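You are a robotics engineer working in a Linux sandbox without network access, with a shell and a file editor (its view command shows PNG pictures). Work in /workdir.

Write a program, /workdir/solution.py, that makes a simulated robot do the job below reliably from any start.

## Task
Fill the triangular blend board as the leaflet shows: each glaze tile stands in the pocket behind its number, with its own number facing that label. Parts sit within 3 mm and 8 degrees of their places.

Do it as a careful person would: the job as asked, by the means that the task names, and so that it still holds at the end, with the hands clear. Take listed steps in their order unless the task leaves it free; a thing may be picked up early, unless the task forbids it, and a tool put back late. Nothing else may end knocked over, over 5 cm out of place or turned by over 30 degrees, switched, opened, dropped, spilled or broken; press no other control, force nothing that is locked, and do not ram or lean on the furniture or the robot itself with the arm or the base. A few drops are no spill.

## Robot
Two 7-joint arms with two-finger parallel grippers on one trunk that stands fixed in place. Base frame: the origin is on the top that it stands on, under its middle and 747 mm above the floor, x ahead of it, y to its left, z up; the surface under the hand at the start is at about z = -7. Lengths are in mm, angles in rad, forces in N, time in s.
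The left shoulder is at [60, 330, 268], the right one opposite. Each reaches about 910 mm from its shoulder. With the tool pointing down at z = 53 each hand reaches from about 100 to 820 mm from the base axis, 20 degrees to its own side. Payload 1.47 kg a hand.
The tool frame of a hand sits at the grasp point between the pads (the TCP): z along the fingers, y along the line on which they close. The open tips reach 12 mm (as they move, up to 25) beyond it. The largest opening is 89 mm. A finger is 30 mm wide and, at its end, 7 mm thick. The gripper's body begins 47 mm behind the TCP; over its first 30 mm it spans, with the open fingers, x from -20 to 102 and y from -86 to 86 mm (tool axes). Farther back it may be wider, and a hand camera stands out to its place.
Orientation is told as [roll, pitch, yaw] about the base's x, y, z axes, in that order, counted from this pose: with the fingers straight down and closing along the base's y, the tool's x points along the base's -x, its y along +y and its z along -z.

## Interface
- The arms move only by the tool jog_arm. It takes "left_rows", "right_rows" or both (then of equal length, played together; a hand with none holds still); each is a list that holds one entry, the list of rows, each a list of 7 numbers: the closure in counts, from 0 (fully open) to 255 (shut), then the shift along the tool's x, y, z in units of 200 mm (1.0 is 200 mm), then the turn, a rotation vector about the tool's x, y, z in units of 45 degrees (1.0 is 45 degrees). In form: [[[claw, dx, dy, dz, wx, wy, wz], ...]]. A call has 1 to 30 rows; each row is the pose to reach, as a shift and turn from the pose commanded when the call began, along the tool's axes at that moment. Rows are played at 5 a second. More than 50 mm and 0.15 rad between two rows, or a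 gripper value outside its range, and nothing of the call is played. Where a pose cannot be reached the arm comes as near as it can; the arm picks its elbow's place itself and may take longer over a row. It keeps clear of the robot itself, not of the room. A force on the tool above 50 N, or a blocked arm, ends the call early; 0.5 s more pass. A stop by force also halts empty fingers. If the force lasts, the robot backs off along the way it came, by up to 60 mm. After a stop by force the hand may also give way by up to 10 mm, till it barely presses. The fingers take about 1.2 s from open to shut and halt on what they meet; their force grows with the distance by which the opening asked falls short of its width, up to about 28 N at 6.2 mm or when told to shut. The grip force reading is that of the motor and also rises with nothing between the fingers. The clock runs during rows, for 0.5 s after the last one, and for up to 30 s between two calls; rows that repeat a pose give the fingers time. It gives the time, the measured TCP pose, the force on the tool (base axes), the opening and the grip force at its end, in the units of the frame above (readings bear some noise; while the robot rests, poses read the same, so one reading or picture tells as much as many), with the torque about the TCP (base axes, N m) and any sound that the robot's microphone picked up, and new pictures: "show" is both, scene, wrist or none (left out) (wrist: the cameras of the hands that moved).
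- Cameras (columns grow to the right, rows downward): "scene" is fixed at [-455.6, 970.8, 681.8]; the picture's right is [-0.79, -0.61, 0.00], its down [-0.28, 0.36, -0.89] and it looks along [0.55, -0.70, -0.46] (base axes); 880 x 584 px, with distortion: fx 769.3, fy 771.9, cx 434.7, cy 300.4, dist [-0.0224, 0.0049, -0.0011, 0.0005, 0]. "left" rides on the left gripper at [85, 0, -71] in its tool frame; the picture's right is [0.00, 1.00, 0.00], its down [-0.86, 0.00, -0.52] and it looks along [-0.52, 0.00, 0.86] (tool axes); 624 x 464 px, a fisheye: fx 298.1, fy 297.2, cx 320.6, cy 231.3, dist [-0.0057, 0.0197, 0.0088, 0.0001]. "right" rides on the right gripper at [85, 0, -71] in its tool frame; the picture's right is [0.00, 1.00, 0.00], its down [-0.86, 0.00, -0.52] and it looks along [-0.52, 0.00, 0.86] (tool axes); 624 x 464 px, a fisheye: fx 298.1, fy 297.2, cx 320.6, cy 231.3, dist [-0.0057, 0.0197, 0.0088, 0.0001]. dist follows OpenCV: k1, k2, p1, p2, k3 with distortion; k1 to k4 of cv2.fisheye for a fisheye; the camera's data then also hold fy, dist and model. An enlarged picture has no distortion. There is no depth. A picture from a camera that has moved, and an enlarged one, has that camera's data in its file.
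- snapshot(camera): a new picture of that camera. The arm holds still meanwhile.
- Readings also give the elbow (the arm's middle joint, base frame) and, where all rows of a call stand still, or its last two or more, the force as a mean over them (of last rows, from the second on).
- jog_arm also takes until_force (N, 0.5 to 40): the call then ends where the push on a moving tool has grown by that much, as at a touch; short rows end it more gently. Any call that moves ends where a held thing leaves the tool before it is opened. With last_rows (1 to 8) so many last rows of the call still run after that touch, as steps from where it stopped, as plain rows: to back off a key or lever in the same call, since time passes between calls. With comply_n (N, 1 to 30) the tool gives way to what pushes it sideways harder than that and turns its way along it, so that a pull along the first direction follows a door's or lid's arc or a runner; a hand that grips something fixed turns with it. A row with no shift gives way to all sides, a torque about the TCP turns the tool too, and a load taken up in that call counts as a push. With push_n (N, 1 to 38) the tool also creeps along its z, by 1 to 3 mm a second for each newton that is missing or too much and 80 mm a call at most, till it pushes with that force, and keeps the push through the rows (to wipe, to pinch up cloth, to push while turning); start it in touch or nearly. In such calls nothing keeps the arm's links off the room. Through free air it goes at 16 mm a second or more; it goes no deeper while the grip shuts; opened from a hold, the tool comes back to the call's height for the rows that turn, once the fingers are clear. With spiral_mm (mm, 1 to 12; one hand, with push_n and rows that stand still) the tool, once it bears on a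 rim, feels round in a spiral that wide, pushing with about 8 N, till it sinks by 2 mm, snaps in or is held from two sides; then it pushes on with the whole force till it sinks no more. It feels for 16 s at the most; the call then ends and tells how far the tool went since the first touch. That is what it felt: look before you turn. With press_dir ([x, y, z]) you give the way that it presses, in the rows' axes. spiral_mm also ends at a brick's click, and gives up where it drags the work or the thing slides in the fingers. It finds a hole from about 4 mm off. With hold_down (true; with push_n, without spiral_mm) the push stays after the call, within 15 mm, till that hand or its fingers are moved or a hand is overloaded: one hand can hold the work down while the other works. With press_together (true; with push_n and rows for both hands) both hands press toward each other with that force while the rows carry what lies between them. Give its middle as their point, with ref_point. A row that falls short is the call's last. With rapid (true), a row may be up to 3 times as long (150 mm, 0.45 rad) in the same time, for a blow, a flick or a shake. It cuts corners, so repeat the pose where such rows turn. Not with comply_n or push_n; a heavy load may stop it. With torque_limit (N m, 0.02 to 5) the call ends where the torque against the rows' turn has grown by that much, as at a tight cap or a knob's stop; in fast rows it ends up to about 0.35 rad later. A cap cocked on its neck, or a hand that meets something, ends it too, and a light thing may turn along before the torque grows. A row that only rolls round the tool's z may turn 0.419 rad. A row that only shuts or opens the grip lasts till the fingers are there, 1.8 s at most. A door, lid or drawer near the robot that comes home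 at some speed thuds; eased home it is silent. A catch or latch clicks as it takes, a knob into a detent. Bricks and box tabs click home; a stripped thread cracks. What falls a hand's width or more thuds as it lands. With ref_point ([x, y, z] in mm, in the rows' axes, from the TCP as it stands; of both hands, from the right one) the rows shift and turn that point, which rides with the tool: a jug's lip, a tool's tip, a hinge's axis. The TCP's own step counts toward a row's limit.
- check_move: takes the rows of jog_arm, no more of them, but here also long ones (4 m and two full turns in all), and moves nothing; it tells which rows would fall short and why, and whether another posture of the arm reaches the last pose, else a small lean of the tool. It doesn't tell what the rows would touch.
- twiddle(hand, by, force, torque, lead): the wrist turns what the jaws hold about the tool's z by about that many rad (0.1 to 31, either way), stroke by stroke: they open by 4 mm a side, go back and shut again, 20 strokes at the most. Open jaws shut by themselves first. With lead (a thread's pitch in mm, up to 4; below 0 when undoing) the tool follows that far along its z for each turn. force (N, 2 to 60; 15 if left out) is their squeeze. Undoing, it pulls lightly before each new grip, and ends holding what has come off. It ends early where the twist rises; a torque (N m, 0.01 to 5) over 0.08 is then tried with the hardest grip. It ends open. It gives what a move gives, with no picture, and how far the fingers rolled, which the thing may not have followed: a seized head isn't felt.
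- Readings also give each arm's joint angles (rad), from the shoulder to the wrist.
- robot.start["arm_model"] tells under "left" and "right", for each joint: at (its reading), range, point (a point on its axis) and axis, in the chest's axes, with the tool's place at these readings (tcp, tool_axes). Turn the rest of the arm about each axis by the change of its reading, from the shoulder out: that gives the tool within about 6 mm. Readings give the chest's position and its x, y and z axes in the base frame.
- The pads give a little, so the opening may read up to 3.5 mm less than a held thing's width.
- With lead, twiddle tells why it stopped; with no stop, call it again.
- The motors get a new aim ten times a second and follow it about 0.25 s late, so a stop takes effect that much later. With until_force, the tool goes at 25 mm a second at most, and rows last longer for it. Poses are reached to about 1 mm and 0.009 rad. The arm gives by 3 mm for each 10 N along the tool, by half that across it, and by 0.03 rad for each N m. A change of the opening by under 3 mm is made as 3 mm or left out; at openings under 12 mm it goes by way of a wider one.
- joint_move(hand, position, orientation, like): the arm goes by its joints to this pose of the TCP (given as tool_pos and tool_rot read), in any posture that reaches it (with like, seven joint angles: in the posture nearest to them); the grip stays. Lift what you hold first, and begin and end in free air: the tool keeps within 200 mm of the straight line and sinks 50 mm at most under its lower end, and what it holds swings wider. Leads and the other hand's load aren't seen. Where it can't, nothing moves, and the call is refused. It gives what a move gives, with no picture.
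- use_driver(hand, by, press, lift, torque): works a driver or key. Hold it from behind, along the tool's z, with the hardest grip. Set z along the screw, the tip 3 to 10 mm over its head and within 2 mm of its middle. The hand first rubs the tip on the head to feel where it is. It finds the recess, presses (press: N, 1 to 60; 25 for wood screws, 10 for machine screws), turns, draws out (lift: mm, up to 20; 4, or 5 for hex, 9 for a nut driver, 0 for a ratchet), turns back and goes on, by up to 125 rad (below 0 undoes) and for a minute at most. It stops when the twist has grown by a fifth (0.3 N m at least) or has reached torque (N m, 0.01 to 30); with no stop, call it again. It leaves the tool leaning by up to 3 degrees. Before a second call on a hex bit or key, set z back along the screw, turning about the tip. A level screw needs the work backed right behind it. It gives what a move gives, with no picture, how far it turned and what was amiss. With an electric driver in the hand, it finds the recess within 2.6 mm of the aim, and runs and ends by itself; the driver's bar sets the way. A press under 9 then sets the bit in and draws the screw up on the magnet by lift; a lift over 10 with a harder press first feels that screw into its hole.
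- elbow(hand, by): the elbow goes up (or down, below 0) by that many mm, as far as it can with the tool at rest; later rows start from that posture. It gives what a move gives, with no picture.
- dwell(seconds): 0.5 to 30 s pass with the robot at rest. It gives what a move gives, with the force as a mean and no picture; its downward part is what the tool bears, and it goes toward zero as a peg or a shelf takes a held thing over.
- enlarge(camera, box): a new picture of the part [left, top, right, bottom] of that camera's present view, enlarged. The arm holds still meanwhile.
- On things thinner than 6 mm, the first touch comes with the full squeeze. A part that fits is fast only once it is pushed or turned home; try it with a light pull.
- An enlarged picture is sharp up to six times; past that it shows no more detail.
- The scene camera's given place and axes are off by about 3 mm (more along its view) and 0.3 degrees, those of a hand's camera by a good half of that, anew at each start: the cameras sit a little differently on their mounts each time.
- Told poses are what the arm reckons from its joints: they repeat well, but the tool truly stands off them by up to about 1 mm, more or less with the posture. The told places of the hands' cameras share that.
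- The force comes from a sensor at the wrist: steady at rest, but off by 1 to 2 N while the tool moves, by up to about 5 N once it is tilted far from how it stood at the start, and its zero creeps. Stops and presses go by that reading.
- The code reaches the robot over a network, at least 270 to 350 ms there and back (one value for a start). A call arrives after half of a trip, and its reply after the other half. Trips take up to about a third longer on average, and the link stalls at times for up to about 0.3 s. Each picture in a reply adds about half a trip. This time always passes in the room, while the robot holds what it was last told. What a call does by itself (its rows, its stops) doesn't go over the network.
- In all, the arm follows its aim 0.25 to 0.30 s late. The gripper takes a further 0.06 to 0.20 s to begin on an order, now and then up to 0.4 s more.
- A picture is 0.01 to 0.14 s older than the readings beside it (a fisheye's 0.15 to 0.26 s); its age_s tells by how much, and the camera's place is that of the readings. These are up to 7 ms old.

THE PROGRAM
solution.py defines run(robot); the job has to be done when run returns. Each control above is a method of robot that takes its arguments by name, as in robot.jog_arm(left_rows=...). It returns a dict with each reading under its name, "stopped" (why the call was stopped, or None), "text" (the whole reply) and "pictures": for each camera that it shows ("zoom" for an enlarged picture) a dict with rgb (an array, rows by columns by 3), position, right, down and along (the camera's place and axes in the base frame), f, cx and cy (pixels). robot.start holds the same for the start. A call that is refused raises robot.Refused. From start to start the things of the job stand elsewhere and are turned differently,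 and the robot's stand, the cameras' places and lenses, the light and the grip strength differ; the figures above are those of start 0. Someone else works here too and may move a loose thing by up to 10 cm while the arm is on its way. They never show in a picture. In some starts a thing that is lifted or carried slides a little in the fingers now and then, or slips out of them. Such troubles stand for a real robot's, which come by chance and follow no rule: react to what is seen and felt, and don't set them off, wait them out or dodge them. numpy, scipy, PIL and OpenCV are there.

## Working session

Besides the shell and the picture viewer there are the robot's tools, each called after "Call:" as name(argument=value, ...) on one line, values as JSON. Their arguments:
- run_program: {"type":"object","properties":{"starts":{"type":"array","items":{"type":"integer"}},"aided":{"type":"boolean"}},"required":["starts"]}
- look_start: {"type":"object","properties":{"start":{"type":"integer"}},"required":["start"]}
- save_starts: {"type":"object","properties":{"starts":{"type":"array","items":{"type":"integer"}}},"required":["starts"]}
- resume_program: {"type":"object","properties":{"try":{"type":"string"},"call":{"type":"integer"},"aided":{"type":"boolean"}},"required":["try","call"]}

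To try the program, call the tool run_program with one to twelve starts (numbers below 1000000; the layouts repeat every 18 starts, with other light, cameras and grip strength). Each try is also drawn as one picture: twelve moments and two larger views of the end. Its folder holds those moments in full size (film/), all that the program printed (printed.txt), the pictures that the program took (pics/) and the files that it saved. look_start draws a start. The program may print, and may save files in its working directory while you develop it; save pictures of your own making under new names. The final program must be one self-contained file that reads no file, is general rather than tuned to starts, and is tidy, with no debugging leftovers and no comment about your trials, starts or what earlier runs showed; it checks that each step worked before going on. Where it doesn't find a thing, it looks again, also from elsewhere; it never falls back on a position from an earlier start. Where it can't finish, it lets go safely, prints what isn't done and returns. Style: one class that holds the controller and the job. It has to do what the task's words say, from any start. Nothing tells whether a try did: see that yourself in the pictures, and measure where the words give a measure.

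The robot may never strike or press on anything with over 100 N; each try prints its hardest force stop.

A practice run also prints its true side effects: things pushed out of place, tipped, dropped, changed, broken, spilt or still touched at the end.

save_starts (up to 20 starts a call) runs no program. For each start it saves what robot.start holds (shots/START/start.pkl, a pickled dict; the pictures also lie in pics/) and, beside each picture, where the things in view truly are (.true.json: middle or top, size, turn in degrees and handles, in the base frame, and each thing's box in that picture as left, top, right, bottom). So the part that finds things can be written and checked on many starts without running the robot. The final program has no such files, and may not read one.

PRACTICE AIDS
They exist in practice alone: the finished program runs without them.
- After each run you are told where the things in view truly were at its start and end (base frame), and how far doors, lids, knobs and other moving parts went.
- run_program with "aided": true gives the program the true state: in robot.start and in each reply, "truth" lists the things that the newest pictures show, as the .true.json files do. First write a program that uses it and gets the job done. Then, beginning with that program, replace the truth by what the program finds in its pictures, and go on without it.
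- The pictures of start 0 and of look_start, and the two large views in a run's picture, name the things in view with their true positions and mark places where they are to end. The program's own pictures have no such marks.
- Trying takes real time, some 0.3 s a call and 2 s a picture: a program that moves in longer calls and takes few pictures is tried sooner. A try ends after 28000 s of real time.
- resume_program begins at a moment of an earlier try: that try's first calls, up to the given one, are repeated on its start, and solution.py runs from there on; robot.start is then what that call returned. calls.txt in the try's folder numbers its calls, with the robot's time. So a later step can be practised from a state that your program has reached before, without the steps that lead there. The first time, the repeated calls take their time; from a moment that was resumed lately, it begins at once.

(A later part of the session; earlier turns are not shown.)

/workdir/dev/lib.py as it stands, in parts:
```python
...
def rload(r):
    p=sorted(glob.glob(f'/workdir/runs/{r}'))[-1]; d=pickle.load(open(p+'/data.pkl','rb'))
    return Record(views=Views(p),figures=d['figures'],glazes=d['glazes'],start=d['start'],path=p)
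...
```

```bash
cd /workdir && cat src/60_tiles.py src/70_planning.py
```

```text
    # ---------------------------------------------------------------- finding the tiles

    def stand_out(self, views, shapes):
        """For shapes, each a set of points: how far each point looks darker than the table around it."""
        total, weights = np.zeros(shapes.shape[:-1]), np.zeros(len(shapes))
        for view in views:
            weight = self.trust(view, shapes.mean(axis=1))
            if weight.any():
                detail = view.focal[0] / (view.pose[2, 3] - self.table)
                shrink = min(1.0, 1 / detail)
                low = cv2.resize(view.tones.min(axis=2), None, fx=shrink, fy=shrink, interpolation=cv2.INTER_AREA)
                setting = ndimage.grey_closing(low, int(36 * detail * shrink) * 2 + 1)
                low = ndimage.grey_opening(low, int(5 * detail * shrink) * 2 + 3)
                mask = cv2.GaussianBlur(np.clip((0.92 - low / (setting + 1)) / 0.14, 0, 1), (0, 0), 1.5)
                pixels = (self.project(view, shapes[weight > 0]) + 0.5) * shrink - 0.5
                total[weight > 0] += weight[weight > 0, None] * self.sample(mask, pixels)
                weights += weight
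        return total / np.maximum(weights, 0.3)[:, None]

    def board_distance(self, points):
        """How far points are outside the board's outline, seen from above."""
        local = self.apply(np.linalg.inv(self.board), points)[..., None, :2] - BOARD_OUTLINE * self.scale
        sides = np.roll(BOARD_OUTLINE, -1, axis=0) - BOARD_OUTLINE
        return (local * sides[:, ::-1] * [1, -1] / np.linalg.norm(sides, axis=1, keepdims=True)).sum(-1).max(-1)

    def leaflet_distance(self, points):
        if self.leaflet is None:
            return np.full(points.shape[:-1], 1000.0)
        local = self.apply(np.linalg.inv(self.leaflet.pose), points)
        beyond = np.maximum(self.leaflet.left - local[..., 0], local[..., 0] - self.leaflet.right)
        return np.maximum(np.maximum(beyond, -local[..., 1]), points[..., 2] - 320)

    def fit_tile(self, views, pose, spread, reaches=(4, 3, 2, 1, 0.6), screens=()):
        """Fits a tile to the views that show its place best; gives its pose and the share of edges that match."""
        trust = [self.trust(view, self.middle(pose)[None])[0] for view in views]
        views = [views[index] for index in np.argsort(trust)[-5:] if trust[index] > 0]
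        screens = [other for other in screens if 15 < self.tile_spacing(pose, other) < 130]
        on_table = self.board_distance(self.middle(pose)) > 20
        return self.fit(views, partial(self.tile_edges, screens=screens, on_table=on_table), pose, spread, reaches)

    def best_fits(self, views, poses, spread, limit, screens=()):
        """Fits tiles from the most promising of many poses; gives (pose, support) of distinct tiles, clearest first."""
        scores, tries, found = self.outline_contrast(views, poses), np.zeros(len(poses)), []
        while len(found) < limit and scores.max(initial=0) > 0.2:
            best = scores.argmax()
            found.append(self.fit_tile(views, poses[best], spread, screens=screens))
            distance = self.tile_spacing(poses, poses[best])
            tries[distance < 24] += 6 if found[-1][1] > 0.8 else 2 if found[-1][1] < 0.3 else 1
            alike = np.abs((poses[:, :3, :3] * poses[best, :3, :3]).sum(axis=1)).min(axis=1) > 0.9
            scores[(alike & (poses[:, :3, 2] @ poses[best, :3, 2] > 0) & (distance < 6)) | (tries >= 6)] = 0
        tiles = []
        self.dbg = found
        for pose, support in sorted(found, key=lambda each: -each[1]):
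            if support > 0.58 and all(self.tile_spacing(pose, other) > 28 for other, _ in tiles):
                tiles.append((pose, support))
        return tiles

    @staticmethod
    def middle(poses):
        return poses[..., :3, 3] + 30 * poses[..., :3, 2]

    def tile_spacing(self, a, b):
        return np.linalg.norm(self.middle(a) - self.middle(b), axis=-1)

    def standing_tiles(self, views, middle, half_size):
        """The tiles that stand on the table within a rectangle."""
        x, y = np.meshgrid(*(np.arange(m - h, m + h, 4.0) for m, h in zip(middle, half_size)))
        spots = np.dstack([x, y, np.full_like(x, self.table)]).reshape(-1, 3)
        spots = spots[(self.board_distance(spots) > 8) & self.in_work_area(spots)]
        axis = self.scale * np.array([(0, 0, 4), (0, 0, 20), (0, 0, 36), (0, 0, 52)])
        spots = spots[self.stand_out(views, spots[:, None] + axis).min(axis=1) > 0.55]
        poses = np.tile([self.pose(yaw=yaw) for yaw in np.arange(12) * np.pi / 12], (len(spots), 1, 1, 1))
        poses[:, :, :3, 3] = spots[:, None]
        return self.best_fits(views, poses.reshape(-1, 4, 4), STANDING, 6 + np.prod(half_size) / 2000)

    def in_work_area(self, points):
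        robot = np.min([np.linalg.norm((points - middle)[..., :2], axis=-1) for middle, _ in ROBOT_FEET], axis=0)
        return (self.leaflet_distance(points) > 0) & (robot > 72)

    def uncovered(self, view, points):
        """Whether the view shows something else than a known tile in the direction of the points."""
        free = np.ones(view.rgb.shape[:2], np.uint8)
        for pose in self.tile_poses():
            if self.in_sight(view, self.middle(pose)[None], border=-60)[0]:
                corners = self.project(view, self.apply(pose, self.scale * TILE_CORNERS[8:]))
                cv2.fillConvexPoly(free, cv2.convexHull(corners.round().astype(np.int32)), 0)
        return self.sample(free, self.project(view, points))

    def glaze_match(self, views, glaze, points):
        """How well the views agree that there is this glaze at the points, from 0 to 1."""
        total, weights = np.zeros((2, *points.shape[:-1]))
        for view in views:
            weight = self.trust(view, points) * self.uncovered(view, points)
            if weight.any():
                gap = self.colour_gap(self.tints(view, points[weight > 0]), glaze)
                total[weight > 0] += weight[weight > 0] / (1 + (gap / 4) ** 2)
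                weights += weight
        return total / np.maximum(weights, 2)

    def glaze_spots(self, views, glaze, middle, half_size):
        """Points over a rectangle, away from the known tiles, where the views show the glaze; the likeliest first."""
        steps = [np.arange(m - h, m + h, 5.0) for m, h in zip([*middle, self.table + 44], [*half_size, 40])]
        grid = np.stack(np.meshgrid(*steps), axis=-1)
        match = (self.glaze_match(views, glaze, grid) * self.in_work_area(grid)) ** 2
        match[match > 0.02] *= self.distance_to_things(grid[match > 0.02]) > 2
        match = ndimage.gaussian_filter(match, (1.5, 1.5, 1), mode="nearest")
        peaks = (match == ndimage.maximum_filter(match, (5, 5, 15))) & (match > 0.04)
        return grid[peaks][np.argsort(-match[peaks])]

    def lowest_point(self, poses):
        return poses[..., 2, 3] + self.scale * (poses[..., 2, :3] @ TILE_CORNERS.T).min(axis=-1)

    def likeness(self, views, glaze, poses):
        """For many poses: how much the views look as if a tile with this glaze were there."""
        slabs = poses[:, None, :3, 3] + self.scale * SLAB_POINTS @ poses[:, :3, :3].transpose(0, 2, 1)
        return self.outline_contrast(views, poses) + 0.5 * self.glaze_match(views, glaze, slabs).mean(axis=1)

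    def likeliest_poses(self, views, glaze, poses, level):
        """The best of many tile poses, each bettered by ever smaller random steps; level ones, or in any way."""
        random, scores = np.random.default_rng(0), self.likeness(views, glaze, poses)
        spread = (2.5, 2.5, 0, 0, 0, 0.12) if level else (2.5, 2.5, 2.5, 0.12, 0.12, 0.12)
        for count, size in ((120, 1), (100, 1), (80, 0.8), (60, 0.6), (50, 0.4), (40, 0.25))[2 * level:]:
            steps = self.shifted(np.vstack([np.zeros(6), size * random.normal(size=(30, 6)) * spread]))
            poses = poses[np.argsort(-scores)[:count], None]
            pivots = np.tile(np.eye(4), (len(poses), 1, 1, 1))
            pivots[..., :3, 3] = self.middle(poses)
            trials = pivots @ steps @ np.linalg.inv(pivots) @ poses
            scores = self.likeness(views, glaze, trials.reshape(-1, 4, 4)).reshape(len(trials), -1)
            poses, scores = trials[np.arange(len(trials)), scores.argmax(axis=1)], scores.max(axis=1)
        return poses

    def poses_at(self, spot, attitudes):
        """Poses on the table or the board that have a tile's slab near the spot, for pairs of tilt and spin."""
        turns = [self.pose(yaw=yaw, pitch=tilt) @ self.pose(yaw=spin, z=-40 * self.scale) for tilt, spin in attitudes
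                 for yaw in np.linspace(0, 2 * np.pi, int(20 * np.sin(tilt)) + 1, endpoint=False)]
        shifts, outside = np.array(list(itertools.product(range(-12, 13, 4), repeat=2))), self.board_distance(spot)
        floors = [self.table] * int(outside > -20) + [self.board[2, 3] - 1] * int(outside < 20)
        poses = np.tile(turns, (len(floors), len(shifts), 1, 1, 1))
        poses[..., :2, 3] += (spot[:2] + shifts)[:, None]
        poses[..., 2, 3] += np.reshape(floors, (-1, 1, 1)) - self.lowest_point(poses)
        return poses.reshape(-1, 4, 4)

    def could_rest(self, pose):
        """Whether a tile at this pose would touch something without reaching into it."""
        slab, corners = (self.apply(pose, self.scale * points) for points in (SLAB_POINTS, TILE_CORNERS))
        return self.distance_to_things(slab).min() > 1 and -9 < self.distance_to_things(corners).min() < 5

    def stray_tile(self, views, glaze, middle, half_size):
        """The pose of a tile with this glaze that stands, lies or leans in any way within a rectangle; or None."""
        spins, found = np.arange(6) * np.pi / 6, []
        resting = [*itertools.product((0, np.pi), spins), (np.pi / 2, 0), (ON_FACE, np.pi / 2)]
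        leaning = list(itertools.product(np.arange(0.3, 2.3, 0.325), spins))
        for spot in self.glaze_spots(views, glaze, middle, half_size)[:6]:
            for attitudes in (resting, leaning):
                poses = self.likeliest_poses(views, glaze, self.poses_at(spot, attitudes), attitudes is resting)
                for pose, support in self.best_fits(views, poses, ANY_WAY, 6, self.tile_poses()):
                    match = self.glaze_match(views, glaze, self.apply(pose, self.scale * SLAB_POINTS)).mean()
                    found += [(support + 0.5 * match, pose)] if self.could_rest(pose) else []
                self.note("spot", spot, [(self.middle(p).round().tolist(), round(float(s), 2)) for p, s in sorted(self.dbg, key=lambda e: -e[1])[:1]])
            if any(merit > 1.05 for merit, _ in found):
                break
        self.note("stray", [(self.middle(pose).round().tolist(), round(float(merit), 2)) for merit, pose in found])
        return max([(0.8, None), *found], key=lambda each: each[0])[1]

    # ---------------------------------------------------------------- planning

    def pocket(self, number, board=None):
        """The pose of a tile that stands in its pocket."""
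        x, y, _ = self.scale * POCKETS[number - 1]
        return (self.board if board is None else board) @ self.pose(x, y, -self.scale * POCKET_DEPTH)

    def tile_poses(self, ignore=None):
        loose = [tile.pose for tile in self.loose if tile is not ignore and not tile.lost]
        return loose + [self.pocket(number) for number in self.seated]

    def tile_distance(self, pose, points):
        local = self.apply(np.linalg.inv(pose), points) / self.scale
        return self.scale * np.minimum(*(np.linalg.norm(np.maximum(np.abs(local - middle) - half, 0), axis=-1)
                                         for middle, half in (((0, 0, 4), (16, 12, 4)), ((0, 0, 30), (16, 6.5, 30)))))

    def distance_to_things(self, points, ignore=None):
        """How far points are from the table, the board, the leaflet and the tiles."""
        over_board = np.maximum(self.board_distance(points), points[..., 2] - self.board[2, 3])
        distance = np.minimum(np.minimum(points[..., 2] - self.table, over_board), self.leaflet_distance(points))
        low = points[..., 2] < self.table + 220
        for pose in self.tile_poses(ignore):
            distance[low] = np.minimum(distance[low], self.tile_distance(pose, points[low]))
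        return distance

    def stands_on_table(self, pose):
        return pose[2, 2] > 0.99 and abs(pose[2, 3] - self.table) < 4

    def grips(self, pose, kind):
        """Grips of one kind on a tile at this pose, leaning in many ways; each has the tile's pose in the tool frame."""
        axis, height, short, width, room = kind
        target, width, found = self.apply(pose, (0, 0, height * self.scale)), width * self.scale, []
        floor = self.board[2, 3] if self.board_distance(target) < 10 else self.table
        for sign, lean in itertools.product((1, -1), 0.15 * np.arange(-7, 8)) if abs(pose[2, axis]) < 0.72 else ():
            closing = sign * pose[:3, axis]
            tool = self.pose(yaw=np.arctan2(-closing[0], closing[1]), roll=np.arcsin(closing[2]))
            tool = tool @ self.pose(pitch=lean) @ TOOL_DOWN
            tool[:3, 3] = target - short * tool[:3, 2]
            tips = [(x, side * (width + room + 14) / 2, self.finger_reach(width)) for x in (-15, 15) for side in (-1, 1)]
            too_low = floor + 3 - self.apply(tool, tips)[:, 2].min()
            tool = self.drawn_back(tool, max(0.0, too_low) / np.hypot(*closing[:2]))
            found.append(Record(held=np.linalg.inv(tool) @ pose, width=width, opening=width + room, lean=lean,
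                                name=(GRIPS.index(kind), sign, lean),  #~
                                cost=25 * abs(lean) + sign + 4 * min(GRIPS.index(kind), 3)))
        return found

    @staticmethod
    def drawn_back(tools, by):
        """Tool poses, moved up as steeply as they can be without a finger sweeping through what is between them."""
        way, moved = (0, 0, 1) - tools[..., 2, 1, None] * tools[..., :3, 1], tools.copy()
        moved[..., :3, 3] += by * way / np.linalg.norm(way, axis=-1, keepdims=True)
        return moved

    def margins(self, hand, poses, opening, ignore):
        """How much room is to spare at tool poses and above them; below zero there is too little."""
        poses = np.asarray(poses)
        above = poses.copy()
        above[:, 2, 3] = self.safe_height()
        robot, things = self.clearance(hand, np.vstack([poses, self.drawn_back(poses, 35), above]), opening, ignore)
        return np.minimum(robot - 4, 2 * (things - 3)).reshape(3, -1).min(axis=0)

    def stretch(self, hand, pose):
        """A cost for working far from the hand's own shoulder."""
        return 0.06 * max(0, np.hypot(*(pose[:2, 3] - self.arms[hand].shoulder[:2])) - 430)

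    def holds(self, tile, poses, kinds, least):
        """The pairs of hand and grip that have the least margin with the tile at each of the poses, best first.
        Those that are like one that has failed on this tile are left out."""
        found = []
        for hand, kind in itertools.product(HANDS, kinds):
            failed = [tool for each, tool in tile.failed if each == hand]
            grips = [grip for grip in self.grips(poses[0], kind)
                     if not any(self.alike(pose @ np.linalg.inv(grip.held), tool, 8, 0.2)
                                for pose in poses for tool in failed)]
            if grips:
                tools = [pose @ np.linalg.inv(grip.held) for pose in poses for grip in grips]
                margins = self.margins(hand, tools, grips[0].opening, tile).reshape(len(poses), -1).min(axis=0)
                cost = 2 * (hand != self.working) + sum(self.stretch(hand, pose) for pose in poses)
                found += [(cost + grip.cost - min(margin, 20) - 6 * min(margin, 0), hand, grip)
                          for grip, margin in zip(grips, margins) if margin > least]
        return [each[1:] for each in sorted(found, key=lambda each: each[0])]

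    def direct_holds(self, tile, pose, number):
        """The holds that take the tile from this pose into its pocket; tight ones only if the pocket allows no other."""
        for least in (3, -1, -8) if self.stands_on_table(pose) else ():
            if any(abs(grip.lean) < 0.8 for _, grip in self.holds(tile, [self.pocket(number)], GRIPS[:1], least)):
                holds = self.holds(tile, [pose, self.pocket(number)], GRIPS[:1], least)
                return [(hand, grip) for hand, grip in holds if abs(grip.lean) < 0.8]
        return []

    def lifting_holds(self, tile, least=-1):
        """The holds that lift the tile at all."""
        return self.holds(tile, [tile.pose], GRIPS[:4] if tile.pose[2, 2] > 0.95 else GRIPS, least)

    def free_spots(self, tile):
        """Places on the table with room for a tile and the fingers, and more beside a fallen one; the handiest first."""
        x, y = np.meshgrid(np.arange(150, 511, 20.0), self.board[1, 3] + np.arange(-420, 421, 20.0))
        spots = np.dstack([x, y, np.full_like(x, self.table)]).reshape(-1, 3)
        room = np.minimum(self.board_distance(spots) + 5, self.leaflet_distance(spots) - 30)
        for pose in self.tile_poses(tile):
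            keep_off = 15 if pose[2, 2] > 0.95 else 70
            room = np.minimum(room, np.linalg.norm((spots - self.middle(pose))[:, :2], axis=1) - keep_off)
        room = np.minimum(room, np.linalg.norm((spots - self.middle(tile.pose))[:, :2], axis=1))
        reach = [np.hypot(*(spots - arm.shoulder)[:, :2].T) for arm in self.arms.values()]
        merit = np.minimum(room, 80) - 0.1 * np.abs(np.subtract(reach, 400)).sum(axis=0)
        fit = (room > 45) & (np.min(reach, axis=0) > 2 * FOOT_GUARD)
        chosen = []
        for spot in spots[fit][np.argsort(-merit[fit])]:
            if all(np.linalg.norm(spot - other) > 80 for other in chosen):
                chosen.append(spot)
        return chosen

    def resting_places(self, hand, tile, grip, attitude):
        """The poses on free spots of the table, in this attitude, in which the hand can leave the tile."""
        if (attitude @ np.linalg.inv(grip.held))[2, 2] > -0.5:
            return []
        yaws = self.yaw_of(self.board) + np.pi / 6 * np.array([0, 1, -1, 2, -2, 3, -3, 4, -4, 5, -5, 6])
        poses = [self.pose(*spot, yaw) @ attitude for spot in self.free_spots(tile) for yaw in yaws]
        margins = self.margins(hand, poses @ np.linalg.inv(grip.held), grip.opening, tile) if poses else []
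        return [pose for pose, margin in zip(poses, margins) if margin > (8 if attitude[2, 2] > 0.5 else 0)]

    def lying_attitudes(self, grip):
        """The ways in which a tile in this grip can be laid on a face or an edge, with the fingers just off the table."""
        for tilt, flip in itertools.product((self.pose(roll=ON_FACE), self.pose(pitch=np.pi / 2)), (0, np.pi)):
            pose = tilt @ self.pose(yaw=flip, z=-30)
            pose = self.raised(pose, -self.lowest_point(pose))
            tool = pose @ np.linalg.inv(grip.held)
            tips = self.apply(tool, [(x, 0, self.finger_reach(grip.width)) for x in (-15, 15)])[:, 2].min()
            if abs(tool[2, 1]) < 0.2 and tips > -6:
                yield self.raised(pose, max(0.0, 4 + 45 * abs(tool[2, 1]) - tips))

    def plan_to_stand(self, tile, number, lifts):
        """Hand, grip and places to stand the tile on the table, if possible where it can go on into the pocket."""
        moves, fallback = ((hand, grip, self.resting_places(hand, tile, grip, np.eye(4))) for hand, grip in lifts), None
        for hand, grip, places in itertools.islice((move for move in moves if move[2]), 6):
            fallback = fallback or (hand, grip, places)
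            for index, pose in enumerate(places[:24]):
                if self.direct_holds(tile, pose, number):
                    return hand, grip, places[index:]
        return fallback

    def plan_to_lay(self, tile, lifts):
        """Hand, grip and places to lay a fallen tile where there is room to stand it up."""
        moves = ((hand, grip, self.resting_places(hand, tile, grip, attitude))
                 for hand, grip in lifts for attitude in self.lying_attitudes(grip))
        for hand, grip, places in itertools.islice((move for move in moves if move[2]), 6):
            for index, pose in enumerate(places[:48]):
                if any(self.resting_places(each, tile, next_grip, np.eye(4))
                       for each, next_grip in self.holds(tile, [self.raised(pose, 5)], GRIPS[:2], 7)):
                    return hand, grip, places[index:]
        return None

    def plan(self, tile, number, least=-1):
        """The next move of the tile toward its pocket: hand, grip and resting places (none to go straight in)."""
        for hand, grip in self.direct_holds(tile, tile.pose, number) if tile.number == number else ():
            return hand, grip, []
        lifts = self.lifting_holds(tile, least)
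        return self.plan_to_stand(tile, number, lifts) or self.plan_to_lay(tile, lifts)

    def obstacles(self, tile):
        """The poses of the fewest other tiles that have to go for a hand to get at this one; the nearest first."""
        others, options = self.tile_poses(tile), []
        loose, seated, self.loose, self.seated = self.loose, self.seated, [tile], set()
        lifts = self.lifting_holds(tile)
        self.loose, self.seated = loose, seated
        for _, grip in lifts:
            spheres, tool = self.hand_spheres(grip.opening), tile.pose @ np.linalg.inv(grip.held)
            centres = np.array([self.apply(self.drawn_back(tool, by), spheres[:, :3]) for by in (0, 35)])
            options.append([pose for pose in others if (self.tile_distance(pose, centres) - spheres[:, 3]).min() < 2.5])
        return sorted(min(filter(len, options), key=len, default=[]), key=partial(self.tile_spacing, tile.pose))
```

```bash
cd /workdir && cat src/80_job.py; cat dev/build.py
```

```text
    # ---------------------------------------------------------------- keeping track of things

    def survey(self, hand):
        """Wide views of the table all round the hand's shoulder."""
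        self.use(hand)
        views = []
        for bearing in (1.2, 0.75, 0.3, -0.15, -0.65, -1.1):
            if self.travel(hand, self.survey_pose(hand, bearing, 360, 270)):
                views.append(self.wide_view(hand))
        return views

    def study_board(self, hand):
        """Close views of the board from different sides."""
        corners = self.apply(self.board, self.label_points(NUMBER_FIELD, [(-0.8, -0.3), (1.2, -0.3), (0.2, 3.3)]))
        corners, views = corners.reshape(-1, 3), []
        for side, points, distance in ((0, corners, 330), (1.5, corners[9:27], 220), (-1.5, corners[9:27], 220)):
            azimuth = self.yaw_of(self.board) - np.pi / 2 + side
            angles = [(azimuth + turn, elevation, distance + more, aside) for more in (0, 60)
                      for turn in (0, 0.4, -0.4) for elevation in (1.15, 1.3) for aside in (0, 0.5, -0.5)]
            if self.look_at(hand, points, angles):
                views.append(self.close_view(hand, points))
        return views

    def views_around(self, middle, radius):
        """Close views of a part of the table from up to four sides and from above."""
        offsets, middle = radius * np.array([(1, 0, 0), (-1, 0, 0), (0, 1, 0), (0, -1, 0)]), np.r_[middle, self.table + 30]
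        views = {}
        for hand in sorted(HANDS, key=lambda hand: abs(np.hypot(*(middle - self.arms[hand].shoulder)[:2]) - 330)
                           - 100 * (hand == self.working)):
            self.opening[hand] = FULL_OPENING
            for azimuth, slope in ((1.0, 1.05), (2.4, 1.05), (1.7, 1.4), (-2.4, 1.05), (-1.0, 1.05)):
                angles = [(azimuth + turn, slope + steeper, distance, aside) for aside in (0, 0.5, -0.5, 1, -1)
                          for distance in (250, 320) for turn in (0, 0.4, -0.4) for steeper in (0, 0.16)]
                if azimuth not in views and self.look_at(hand, middle + offsets / 3, angles):
                    views[azimuth] = self.close_view(hand, middle + offsets)
            if len(views) > 3:
                break
        return list(views.values())

    def first_look(self):
        """Finds the board, the leaflet and the tiles, and calibrates the cameras on the board."""
        hands = sorted(HANDS, key=lambda hand: abs(self.tool(hand)[1, 3]))
        for hand in hands[::-1]:
            self.rise(hand, HIGH_UP)
        if not self.swing(hands[1], self.parking_pose(hands[1])):
            self.park(hands[1])
        views = [view for hand in hands for view in self.survey(hand)]
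        sightings = self.agreeing((view, self.spot_board(view)) for view in views)
        if len(sightings) < 2:
            raise self.GiveUp("the board was not found")
        self.calibrate(sightings)
        self.leaflet = self.find_leaflet(views)
        closer = [view for hand in hands[::-1] for view in self.study_board(hand)]
        sightings = self.agreeing((view, self.sight_board(view, self.board)) for view in views + closer)
        self.learn_labels(sightings)
        self.calibrate(sightings)
        for view in views:
            view.pose = view.told @ self.mounts[view.hand]
        for pose, support in self.standing_tiles(views, *WHOLE_TABLE)[:len(POCKETS)]:
            self.add_tile(self.turned_like(pose, self.board), self.glaze_of(views, pose))
        self.note("calibrated", len(closer), len(sightings), self.board[:3, 3], self.scale, self.table, len(self.loose), support)

    def add_tile(self, pose, glaze, number=None, lost=False):
        self.loose.append(Record(pose=pose, glaze=glaze, number=number, lost=lost, failed=[], tries=0))
        return self.loose[-1]

    def unseat(self, number):
        self.seated.remove(number)
        return self.add_tile(self.pocket(number), self.glazes[number], number)

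    def forget(self, tile):
        self.loose = [each for each in self.loose if each is not tile]

    def turned_like(self, pose, other):
        """The tile's pose, or the same with front and back swapped, whichever is more like the other pose."""
        return pose @ self.pose(yaw=np.pi * (np.trace(pose[:3, :2].T @ other[:3, :2]) < 0))

    def track_board(self, view, screens=()):
        """Follows the board where it has shifted by some millimetres; False if the view does not show it there."""
        seen = self.sight_board(view, self.board, (5, 5, 0.3, 0.002, 0.002, 0.01), screens, least=11)
        if seen is not None:
            self.board = self.pose(*seen[:2, 3], self.board[2, 3], self.yaw_of(seen))
        return seen is not None

    def find_board_again(self):
        """Looks for the board all over the table, in case it was moved."""
        for hand in [self.working] + [self.other(self.working)] * (self.held is None):
            for view in self.survey(hand):
                seen = self.spot_board(view)
                if seen is not None:
                    self.note("board again", seen[:3, 3])
                    self.board = self.pose(*seen[:2, 3], self.board[2, 3], self.yaw_of(seen))
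                    return

    def is_gone(self, views, pose):
        """Whether the views show that there is no tile at this pose."""
        slab = self.apply(pose, self.scale * SLAB_POINTS)
        watching = [view for view in views if self.trust(view, slab).min() > 0.5]
        self.dbg = round(float(self.fit_tile(watching, pose, IN_PLACE, (1.5, 1, 0.6), self.tile_poses())[1]), 2)
        return (len(watching) >= min(2, len(views)) > 0
                and self.fit_tile(watching, pose, IN_PLACE, (1.5, 1, 0.6), self.tile_poses())[1] < 0.5)

    def update_tiles(self, views, middle, half_size):
        """Notes which tiles the views no longer show in their places, and looks for them within a rectangle."""
        if any(self.track_board(view) for view in views):
            for number in [each for each in self.seated if self.is_gone(views, self.pocket(each))]:
                self.note("UNSEATED", number)
                self.unseat(number).lost = True
        for tile in self.loose:
            tile.lost = tile.lost or self.is_gone(views, tile.pose)
        for tile in self.loose:
            pose = self.stray_tile(views, tile.glaze, middle, half_size) if tile.lost else None
            if pose is None:
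                continue
            pose = self.turned_like(pose, self.board)
            if tile.number and self.alike(pose, self.pocket(tile.number), 2.5, 0.08):
                self.seated.add(tile.number)
                self.forget(tile)
            elif self.stands_on_table(pose):
                pose = self.turned_like(self.pose(*pose[:2, 3], self.table, self.yaw_of(pose)), tile.pose)
            tile.pose, tile.number, tile.lost = pose, None, False

    def search(self, tile):
        """Looks for a lost tile round where it last was, then all over the table; forgets it if it is nowhere."""
        self.note("SEARCH", tile.pose[:3, 3])
        self.update_tiles(self.views_around(tile.pose[:2, 3], 150), tile.pose[:2, 3], (170, 170))
        if tile.lost:
            views = self.survey(self.working) + self.survey(self.other(self.working))
            for spot in self.glaze_spots(views, tile.glaze, *WHOLE_TABLE)[:3]:
                if tile.lost:
                    self.update_tiles(self.views_around(spot[:2], 80), spot[:2], (70, 70))
        if tile.lost:
            self.forget(tile)
        return not tile.lost

    def likeliest(self, number):
        """The loose tile that was read as this number, else the one that its colour speaks for, else one to seek."""
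        known = {tile.number: tile for tile in self.loose}
        if number in known:
            return known[number]
        tiles = [tile for tile in self.loose if tile.number is None]
        numbers = [each for each in self.glazes if each not in known and each not in self.seated]
        costs = np.array([[min(self.colour_gap(tile.glaze, self.glazes[each]), 12) for tile in tiles] for each in numbers])
        for row, column in zip(*linear_sum_assignment(costs)):
            if numbers[row] == number:
                return tiles[column]
        return self.add_tile(self.pocket(number), self.glazes[number], lost=True)

    def inspect(self, tile, number):
        """Looks closely at a standing tile, from both sides if need be, to place it exactly and to read it."""
        for _ in range(3):
            holds = self.direct_holds(tile, tile.pose, number) or self.lifting_holds(tile)
            hands = sorted(HANDS, key=lambda hand: not holds or hand != holds[0][0])
            points = self.apply(tile.pose, self.scale * np.array([(-9, -7, 41), (9, -7, 41), (0, -7, 54), (0, -12, 8)]))
            front = self.yaw_of(tile.pose) - np.pi / 2
            angles = [(front + turn, elevation, distance, aside) for aside in (0, 0.5, -0.5, 1, -1, 1.5, -1.5)
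                      for distance in (190, 270) for turn in (0.5, -0.5, 0, 0.9, -0.9) for elevation in (0.95, 1.12)]
            hand = next((hand for hand in hands if self.look_at(hand, points, angles, self.tile_poses(tile))), None)
            if hand is None:
                return
            view = self.close_view(hand, self.middle(tile.pose) + 45 * STAR)
            pose, support = self.fit_tile([view], tile.pose, STANDING, screens=self.tile_poses(tile))
            if support < 0.7:
                pose, support = max([(pose, support), *self.standing_tiles([view], tile.pose[:2, 3], (14, 14))],
                                    key=lambda each: each[1])
            if support < 0.55:
                tile.lost = True
                return
            tile.pose, reading = self.read_face(view, self.pose(*pose[:2, 3], self.table, self.yaw_of(pose)))
            self.note("read", support, reading, self.dbg, "not it" * (reading not in (None, number)))
            if reading and reading not in self.seated:
                tile.number, tile.glaze = reading, self.glazes[reading]
                return
            tile.pose = tile.pose @ self.pose(yaw=np.pi)

    # ---------------------------------------------------------------- handling

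    def holding(self):
        """Whether the tile that was taken is still between the fingers."""
        return self.held is not None and -5 < self.readings[self.working + "_gripper_width"] - self.held.grip.width < 2.5

    def pick(self, hand, tile, grip):
        """Takes the tile and lifts it. False if it had moved, could not be reached or is not in the fingers."""
        self.use(hand)
        self.opening[hand], goal = grip.opening, tile.pose @ np.linalg.inv(grip.held)
        tile.failed.append((hand, goal))
        if not self.travel(hand, self.drawn_back(goal, 48)):
            return False
        self.raise_elbow(hand)
        if not self.in_reach(hand, self.line(self.tool(hand), goal, 10)):
            return False
        tile.lost = True
        if self.stands_on_table(tile.pose):
            view = self.close_view(hand, self.middle(tile.pose) + 40 * STAR)
            pose, support = self.fit_tile([view], tile.pose, (3, 3, 0.1, 0.002, 0.002, 0.05), screens=self.tile_poses())
            self.note("pregrasp", support, (np.linalg.inv(tile.pose) @ pose)[:3, 3])
            if support < 0.55:
                return False
            goal = pose @ np.linalg.inv(grip.held)
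        self.settle(hand, self.drawn_back(goal, 42))
        self.follow(hand, [goal], 10, until_force=5)
        if self.gap(self.tool(hand), goal)[0] < 5:
            self.set_opening(hand, 0)
        self.held = Record(tile=tile, grip=grip, pose=grip.held.copy())
        self.held.pose[::2, 3] += (np.linalg.inv(self.tool(hand)) @ goal)[::2, 3]
        self.note("grasp", self.readings[hand + "_gripper_width"], grip.width, self.readings[hand + "_ft_force"],
                  (np.linalg.inv(self.tool(hand)) @ goal)[:3, 3])  #~
        if not self.holding():
            self.let_go(hand)
            return False
        tile.failed.pop()
        return self.rise(hand, self.safe_height()) and self.holding()

    def let_go(self, hand):
        self.set_opening(hand, self.held.grip.opening)
        self.held = None
        self.follow(hand, [self.drawn_back(self.tool(hand), 55)], 20)

    def lower(self, hand, by):
        """Sinks gently until the held tile bears on something."""
        self.follow(hand, [self.raised(self.tool(hand), -by)], max(2, by / 25), until_force=3)

    def put_down(self, hand, places):
        """Leaves the held tile at the first of these poses that can be reached and is free."""
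        for pose in places:
            goal = pose @ np.linalg.inv(self.held.pose)
            if self.holding() and self.travel(hand, self.raised(goal, 12)):
                self.lower(hand, 20)
                if self.holding() and self.gap(self.tool(hand), goal)[0] < 10:
                    self.held.tile.pose, self.held.tile.lost = pose, False
                    self.let_go(hand)
                    return

    def aim(self, hand, number):
        """Sees the held tile and its pocket in one picture. Gives the tool pose that puts the one into the other,
        or None if the board is not there."""
        gripped = self.tool(hand) @ self.held.pose
        view = self.close_view(hand, np.vstack([self.apply(self.pocket(number), self.scale * AROUND_POCKET),
                                                self.apply(gripped, 1.1 * self.scale * TILE_CORNERS)]))
        fits = [self.fit([view], partial(self.tile_edges, on_table=False), gripped @ self.pose(z=-slid),
                         IN_FINGERS, (2.5, 2, 1.2, 0.8, 0.6)) for slid in (0, 4, 8, 12)]
        tile, support = max([(gripped, 0.6), *fits], key=lambda each: each[1] - 0.01 * self.gap(each[0], gripped)[0])
        slide = self.pose(*(np.linalg.inv(gripped) @ tile)[:3, 3])
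        self.note("aim", support, slide[:3, 3])
        return self.pocket(number) @ np.linalg.inv(self.held.pose @ slide) if self.track_board(view, [tile]) else None

    def seat(self, hand, number):
        """Carries the held tile to its pocket and lowers it in; False if it is lost or stays high above the floor."""
        goal, depth = self.pocket(number) @ np.linalg.inv(self.held.pose), POCKET_DEPTH * self.scale
        if not self.travel(hand, self.raised(goal, TILE_HEIGHT * self.scale + 12)):
            return False
        self.raise_elbow(hand)
        goal = self.aim(hand, number)
        if goal is None:
            self.find_board_again()
            return False
        if not (self.holding() and self.settle(hand, self.raised(goal, depth + 14))):
            return False
        closer = self.aim(hand, number)
        goal = goal if closer is None else closer
        self.settle(hand, self.raised(goal, depth + 7))
        self.lower(hand, depth + 13)
        self.note("down", (np.linalg.inv(goal @ self.held.pose) @ self.tool(hand) @ self.held.pose)[:3, 3])
        if self.holding() and depth / 2 < (self.tool(hand) - goal)[2, 3]:
            self.follow(hand, [self.tool(hand)] * 3, push_n=6, spiral_mm=3, press_dir=(-goal[2, :3]).tolist())
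            self.note("spiral", (np.linalg.inv(goal @ self.held.pose) @ self.tool(hand) @ self.held.pose)[:3, 3],
                      self.gap(goal, self.tool(hand))[1], self.readings[hand + "_ft_force"])  #~
        return self.holding() and (self.tool(hand) - goal)[2, 3] < depth + 4

    def leave_seated(self, hand, number):
        """Lets go of the tile in its pocket and checks that it stands there."""
        self.forget(self.held.tile)
        self.seated.add(number)
        self.let_go(hand)
        pocket = self.pocket(number)
        view = self.close_view(hand, self.apply(pocket, self.scale * np.vstack([AROUND_POCKET, (0, 0, 75)])))
        if not self.track_board(view) or self.is_gone([view], self.pocket(number)):
            self.note("DOUBT", self.dbg)
            self.update_tiles(self.views_around(pocket[:2, 3], 100), pocket[:2, 3], (100, 100))
        self.note("verify", self.dbg if isinstance(self.dbg, float) else 0, (np.linalg.inv(pocket) @ self.pocket(number))[:3, 3])

    def move(self, tile, number, hand, grip, places):
        """Takes the tile into its pocket, or to one of the places if there are any."""
        self.note("plan", number, tile.number, not places, hand, *grip.name, tile.pose[:3, 3], tile.pose[2, 2], *[p[:3, 3] for p in places[:1]])
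        if self.pick(hand, tile, grip) and not places:
            if self.seat(hand, number) or (self.holding() and self.seat(hand, number)):
                self.leave_seated(hand, number)
            elif self.holding():
                tile.failed.append((hand, self.pocket(number) @ np.linalg.inv(grip.held)))
        if self.holding():
            self.put_down(hand, (places or self.resting_places(hand, tile, grip, np.eye(4)))[::5][:3] + [tile.pose])
        if self.holding():
            raise self.GiveUp("there is no way to put a tile down")
        if self.held:
            self.note("DROPPED", self.tool(hand)[:3, 3])
            tile.pose, self.held = self.tool(hand) @ self.held.pose, None

    # ---------------------------------------------------------------- the job

    def next_tile(self, number):
        """The tile to work on: one that went missing or fell on the board, else the likeliest for the number."""
        urgent = [tile for tile in self.loose
                  if tile.tries < PATIENCE and (tile.lost or self.board_distance(self.middle(tile.pose)) < 0)]
        return max(urgent, key=lambda tile: (tile.lost, tile.pose[2, 2])) if urgent else self.likeliest(number)

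    def make_room(self, tile, number):
        """Moves away a tile that keeps the fingers from this one; if there is none, tries a tighter hold."""
        for pose in self.obstacles(tile)[:1]:
            for each in [each for each in self.seated if np.allclose(self.pocket(each), pose)]:
                self.unseat(each)
            tile = next(other for other in self.loose if np.allclose(other.pose, pose))
            number = tile.number or number
        self.note("ROOM", tile.number, tile.pose[:3, 3])
        lifts = self.lifting_holds(tile, least=-12)
        plan = self.plan_to_stand(tile, number, lifts) or self.plan_to_lay(tile, lifts)
        if plan:
            self.move(tile, number, *plan)

    def step(self, number):
        """Does the next thing that brings the tile with this number nearer to its pocket; False if nothing does."""
        tile = self.next_tile(number)
        tile.tries += 1
        if tile.tries > PATIENCE:
            return False
        if not tile.lost and not tile.number and self.stands_on_table(tile.pose):
            self.inspect(tile, number)
        if tile.lost:
            return self.search(tile) or tile.number not in (None, number)
        if tile.number in (None, number) or not self.stands_on_table(tile.pose):
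            plan = self.plan(tile, number)
            if plan:
                self.move(tile, number, *plan)
            else:
                self.make_room(tile, number)
        return True

    def fill_board(self):
        """Fills the pockets in the order of their numbers, passing over those for which nothing more can be done."""
        waiting = set(NUMBERS)
        for _ in range(5 * len(NUMBERS)):
            number = min(waiting - self.seated, default=None)
            if number and not self.step(number):
                self.note("NOT DONE", number)
                waiting.remove(number)

    def check_board(self):
        """Looks at the whole board; tiles that no longer stand in their pockets count as loose again."""
        views = self.views_around(self.board[:2, 3], 170)
        if not any(self.track_board(view) for view in views):
            self.find_board_again()
            views = self.views_around(self.board[:2, 3], 170)
        self.update_tiles(views, self.board[:2, 3], (200, 200))

    def clear_hands(self):
        """Sets down whatever is still held and takes the working hand up and away from the things."""
        if self.holding():
            self.lower(self.working, self.tool(self.working)[2, 3] - self.table)
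            self.let_go(self.working)
        if self.working:
            self.rise(self.working, self.safe_height() + 60)

    def run(self):
        try:
            self.first_look()
            for _ in range(3):
                self.fill_board()
                self.check_board()
                if self.seated.issuperset(NUMBERS):
                    break
                for tile in self.loose:
                    tile.tries, tile.failed = PATIENCE // 2, []
        except (self.GiveUp, self.robot.Refused) as reason:
            print("Stopped early:", reason)
        finally:
            self.clear_hands()
        missing = [number for number in NUMBERS if number not in self.seated]
        print(f"Not done: tiles {missing} are not in their pockets." if missing else "All tiles stand in their pockets.")
import glob,os,sys,re
parts=sorted(glob.glob('/workdir/src/*.py'))
head=''.join(open(f).read() for f in parts if os.path.basename(f)<'05')
body=''.join(open(f).read() for f in parts if '05'<=os.path.basename(f)<'90')
src=head+'\n\nclass BlendBoardJob:\n'+body.rstrip()+'\n'
if len(sys.argv)>1 and sys.argv[1]=='final':
    src=re.sub(r'^ *self\.(note\(|dbg = ).*\n( +.*  #~\n)*','',src,flags=re.M)+'\n\ndef run(robot):\n    BlendBoardJob(robot).run()\n'
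else:
    src+=open('/workdir/dev/wrap.py').read()+''.join(open(f).read() for f in sys.argv[1:])
open('/workdir/solution.py','w').write(src); compile(src,'solution.py','exec'); print(len(src.split('\n')),'lines')
```

```bash
cd /workdir && cat dev/wrap.py dev/sub.py dev/lg.sh dev/show.py; ls runs | tail -30
```

```text
import json, os, pickle, time, traceback
NAMES = "one two three four five six seven eight nine ten eleven twelve thirteen fourteen fifteen".split()
SHORT = {f'number {n} tile': f't{i + 1}' for i, n in enumerate(NAMES)}
KEYS = ('board', 'scale', 'table', 'held', 'loose', 'seated', 'leaflet', 'mounts', 'working', 'opening')
np.set_printoptions(suppress=True, precision=2, linewidth=200)
class Spy:
    def __init__(s, r):
        s.r = r; s.start = r.start; s.Refused = r.Refused; s.T = {}; s.n = 0; s.job = None; s.target = None; s.take(r.start)
    def take(s, r):
        for t in r.get('truth') or []:
            o = s.T.get(t['name']); s.T[t['name']] = t; name = SHORT.get(t['name'], t['name'])
            if o and 'centre' in t and name != s.target and (np.linalg.norm(np.subtract(t['centre'], o['centre'])) > 2.5 or abs(t.get('tilt', 0) - o.get('tilt', 0)) > 3):
                s.job.note('MOVED', name, o['centre'], o.get('yaw'), '->', t['centre'], t.get('yaw'), 'tilt', t.get('tilt'))
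    def __getattr__(s, n):
        def f(**k):
            s.n += 1
            try: r = getattr(s.r, n)(**k)
            except s.Refused as e:
                s.job.note('REFUSED', n, str(e)[:200]); raise
            if r.get('pictures'): s.take(r)
            if r.get('stopped') and 'as much as was asked' not in r['stopped'] and 'it sank' not in r['stopped']: s.job.note('STOP', n, r['stopped'], r.get(s.job.working + '_tool_pos') if s.job.working else '')
            if n == 'check_move' and 'fall short' in r['text']: s.job.note('SHORT', r['text'][:260].replace('\n', ' '))
            if any(w in r['text'].lower() for w in ('sound', 'thud', 'heard')): s.job.note('SOUND', [l for l in r['text'].split('\n') if any(w in l.lower() for w in ('sound', 'thud', 'heard'))])
            return r
        return f
class Dev(BlendBoardJob):
    def note(s, *a):
        if a[0] == 'plan':
            s.robot.target = f't{a[1]}'; s.number = a[1]
            s.plans = getattr(s, 'plans', 0) + 1
        if a[0] == 'spot': return
        if a[0] == 'stray' and s.robot.T and hasattr(s, 'number'):
            t = s.robot.T.get(f'number {NAMES[s.number - 1]} tile'); a += ('TRUE', t['centre'], t.get('tilt'))
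        if a[0] in ('aim', 'verify', 'pregrasp') and s.robot.T and hasattr(s, 'number'):
            t = s.robot.T.get(f'number {NAMES[s.number - 1]} tile')
            if t and a[0] == 'aim':
                H = s.held.pose if hasattr(s.held, 'pose') else s.held
                a += ('TRUE', np.round(s.apply(np.linalg.inv(s.tool(s.working) @ H), t['centre']) - (0, 0, 29.3 * s.scale), 1), t.get('tilt'))
            elif t and a[0] == 'verify': a += ('TRUE', s.true_error(s.number))
        print(f"[{s.robot.n} t{s.readings['time']:.0f}]", *[round(float(x), 2) if isinstance(x, (float, np.floating)) else x for x in a], file=s.log, flush=True)
        if a[0] == 'plan' and s.plans > a[1] + SLACK or s.robot.n > 2200 and a[0] == 'plan': raise RuntimeError('too much trouble')
    def follow(s, hand, path, step=40.0, **o):
        if DROP and not o and step == 40 and s.holding() and s.drops < 7 and s.gap(s.tool(hand), list(path)[-1])[0] > 40 and s.rng.random() < DROP * (1 if len(path) > 1 else .6):
            path = list(path) if len(path) > 1 else s.line(s.tool(hand), path[0], 10); s.drops += 1
            super().follow(hand, path[:max(1, int(len(path) * s.rng.uniform(.3, 1)))], step)
            s.set_opening(hand, s.held.grip.opening); s.rise(hand, 220); s.set_opening(hand, 0); s.note('TESTDROP'); return False
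        return super().follow(hand, path, step, **o)
    def true_error(s, n):
        t, b = s.robot.T.get(f'number {NAMES[n - 1]} tile'), s.robot.T.get('blend board')
        if not t or not b: return None
        k = b['size'][0] / 361.8; e = s.apply(np.linalg.inv(s.pose(*b['centre'], np.radians(b['yaw']))), t['centre']) - k * (POCKETS[n - 1] + (0, 3.5, 37))
        return [round(float(x), 1) for x in e] + [round((t.get('yaw', 0) - b['yaw'] + 180) % 360 - 180), t.get('tilt')]
    def as_view(s, hand, picture):
        v = super().as_view(hand, picture)
        if hasattr(s, 'kept'):
            import inspect as I
            d = {k: x for k, x in vars(v).items() if k != 'tones'}; d['rgb'] = cv2.imencode('.jpg', v.rgb[:, :, ::-1], [1, 92, cv2.IMWRITE_JPEG_SAMPLING_FACTOR, cv2.IMWRITE_JPEG_SAMPLING_FACTOR_444])[1]
            d.update(kind=I.stack()[2].function, call=s.robot.n, truth=dict(s.robot.T), number=getattr(s, 'number', None), state=pickle.dumps({k: getattr(s, k, None) for k in KEYS}))
            os.makedirs('v', exist_ok=True); pickle.dump(d, open(f'v/{s.kept:03d}.pkl', 'wb')); s.note('  view', s.kept, d['kind'], hand); s.kept += 1
            if s.figures and not os.path.exists('data.pkl'): pickle.dump(dict(figures=s.figures, glazes=s.glazes, start=s.first), open('data.pkl', 'wb'))
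        return v
SLACK = 45; DROP = 0.22
def run(robot):
    spy = Spy(robot); j = Dev(spy); spy.job = j; j.kept = j.drops = 0; j.rng = np.random.default_rng(int(1000 * abs(robot.start["left_tool_pos"][0]))); j.log = open('log.txt', 'w'); j.first = dict(robot.start); t0 = time.time()
    try: j.run()
    except Exception as e: print(repr(e)); traceback.print_exc(file=j.log)
    finally:
        E = {n: j.true_error(n) for n in range(1, 16)}
        j.note('END cpu', time.process_time(), 'seated', len(j.seated), 'BAD', {n: e for n, e in E.items() if e and (np.abs(e[:3]).max() > 2.6 or abs(e[3]) > 5 or (e[4] or 0) > 4)})
def sub(f,a,b):
    f='/workdir/'+('' if '/' in f else 'src/')+f; s=open(f).read(); assert s.count(a)==1,(f,a,s.count(a)); open(f,'w').write(s.replace(a,b))
def cut(f,a,b,new):
    f='/workdir/'+('' if '/' in f else 'src/')+f; s=open(f).read(); i=s.index(a); k=s.index(b,i) if b else len(s); open(f,'w').write(s[:i]+new+s[k:])
#!/bin/bash
# lg.sh run from_call to_call [width]
awk -v a=$2 -v b=$3 '{n=substr($1,2)+0; if(n>=a&&n<=b) print}' runs/$1/log.txt | sed -E 's/would fall short: row [0-9, ]+//; s/; (no clear|another|it does).*//' | cut -c1-${4:-170}
from lib import *
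d=rload(sys.argv[1]); ims=[]
for i in sys.argv[2].split(','):
    v=d.views[int(i)]; ims.append(cv2.resize(v.rgb,(640,640*v.rgb.shape[0]//v.rgb.shape[1])))
sheet(ims,int(sys.argv[3]) if len(sys.argv)>3 else 2,'/tmp/a.png',float(sys.argv[4]) if len(sys.argv)>4 else .8)
008_start8
009_start0
010_start0
011_start0
012_start1
012_start13
012_start2
012_start3
012_start7
012_start9
013_start10
013_start11
013_start12
013_start14
013_start15
013_start16
013_start17
013_start21
013_start4
013_start5
013_start6
013_start8
014_start21
015_start21
016_start0
016_start11
016_start13
016_start3
016_start5
016_start9
```

```bash
cd /workdir && cat dev/lib.py dev/res.py; cd dev && python3 -c "
from lib import *
d=rload('013_start6')
for i in (0,5,14,20,21,22,23,24,25,26,27,28):
    v=d.views[i]; print(i,v.kind,v.hand,np.round(np.linalg.inv(v.tool)@v.told,3)[:3].tolist())
"
```

```text
import os; os.environ['OMP_NUM_THREADS']=os.environ['OPENBLAS_NUM_THREADS']='1'
import sys,glob,time; sys.path.insert(0,'/workdir/dev')
parts=sorted(glob.glob('/workdir/src/*.py'))
src=''.join(open(f).read() for f in parts if os.path.basename(f)<'05')+'\n\nclass J:\n'+''.join(open(f).read() for f in parts if '05'<=os.path.basename(f)<'90')
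open('/tmp/libsrc.py','w').write(src); exec(compile(src,'/tmp/libsrc.py','exec'))
from data import *
np.set_printoptions(suppress=True,precision=2,linewidth=200)
def prep(d):
    for v in d.views:
        if not hasattr(v,'told'): v.told=v.pose.copy()
        v.tones=cv2.GaussianBlur(16*np.sqrt(v.rgb,dtype=np.float32),(0,0),.7)
    return d
def mk():
    j=J.__new__(J); j.scale=1.; j.seated={}; j.table=0.; j.mounts={h:np.eye(4) for h in HANDS}; j.fine_ridges=j.tile_ridges(4); j.coarse_ridges=j.tile_ridges(12); return j
def draw(j,v,P,col=(0,255,0),im=None,r=12):
    im=v.rgb.copy() if im is None else im
    for p in j.project(v,P).reshape(-1,2): 
        if np.abs(p).max()<5000: cv2.circle(im,tuple(np.round(p*16).astype(int)),r,col,-1,cv2.LINE_AA,4)
    return im
class Views:
    def __init__(s,p): s.f=sorted(glob.glob(p+'/v/*.pkl'))
    def __len__(s): return len(s.f)
    def raw(s,i): return Record(**pickle.load(open(s.f[i],'rb')))
    def __getitem__(s,i):
        v=s.raw(i); v.rgb=cv2.imdecode(v.rgb,1)[:,:,::-1].copy(); v.tones=cv2.GaussianBlur(16*np.sqrt(v.rgb,dtype=np.float32),(0,0),.7); return v
def rload(r):
    p=sorted(glob.glob(f'/workdir/runs/{r}'))[-1]; d=pickle.load(open(p+'/data.pkl','rb'))
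    return Record(views=Views(p),figures=d['figures'],glazes=d['glazes'],start=d['start'],path=p)
def at(d,i):
    v=d.views[i]
    j=J(Record(start=d.start)) if not hasattr(d,'j') else d.j; d.j=j; j.note=lambda *a:print('  note',*a)
    vars(j).update(pickle.loads(v.state)); j.figures=d.figures; j.glazes=d.glazes; v.tool=v.told@np.linalg.inv(j.lenses[v.hand].pose); return j,v
def tr(v,n): return v.truth.get(f'number {NAMES[n-1]} tile' if isinstance(n,int) else n)


def resumed(robot, folder, cls=BlendBoardJob):
    first = pickle.load(open(f'/workdir/runs/{folder}/data.pkl', 'rb'))
    j = cls(Record(start=first['start'])); j.robot = robot; j.readings = robot.start; j.figures = first['figures']; j.glazes = first['glazes']
    return j
0 survey left [[0.001, -0.856, -0.518, 84.518], [1.0, 0.001, 0.001, -0.137], [-0.001, -0.518, 0.856, -70.868]]
5 survey left [[-0.0, -0.856, -0.516, 84.358], [1.0, -0.0, -0.0, -0.077], [0.0, -0.516, 0.856, -71.024]]
14 study_board right [[-0.0, -0.855, -0.518, 84.455], [1.0, -0.0, -0.0, 0.374], [-0.0, -0.518, 0.855, -71.453]]
20 aim right [[0.001, -0.856, -0.517, 84.305], [1.0, 0.001, -0.001, 0.117], [0.001, -0.517, 0.856, -71.501]]
21 aim right [[0.0, -0.856, -0.517, 84.279], [1.0, 0.0, 0.0, 0.496], [-0.0, -0.517, 0.856, -71.878]]
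22 leave_seated right [[0.002, -0.856, -0.516, 84.414], [1.0, 0.002, 0.0, 0.194], [0.001, -0.516, 0.856, -71.501]]
23 inspect right [[0.002, -0.857, -0.515, 83.939], [1.0, 0.001, 0.002, 0.208], [-0.001, -0.515, 0.857, -71.907]]
24 pick right [[-0.0, -0.856, -0.517, 84.215], [1.0, 0.0, -0.0, 0.441], [0.0, -0.517, 0.856, -71.421]]
25 aim right [[-0.0, -0.857, -0.516, 84.172], [1.0, -0.0, -0.0, 0.74], [0.0, -0.516, 0.857, -71.617]]
26 aim right [[-0.0, -0.857, -0.516, 83.976], [1.0, -0.0, -0.0, 0.535], [0.0, -0.516, 0.857, -71.817]]
27 leave_seated right [[0.0, -0.856, -0.516, 83.978], [1.0, 0.0, -0.0, 0.436], [0.0, -0.516, 0.856, -71.517]]
28 inspect right [[-0.0, -0.855, -0.518, 84.431], [1.0, 0.0, -0.0, 0.124], [0.0, -0.518, 0.855, -71.394]]
```

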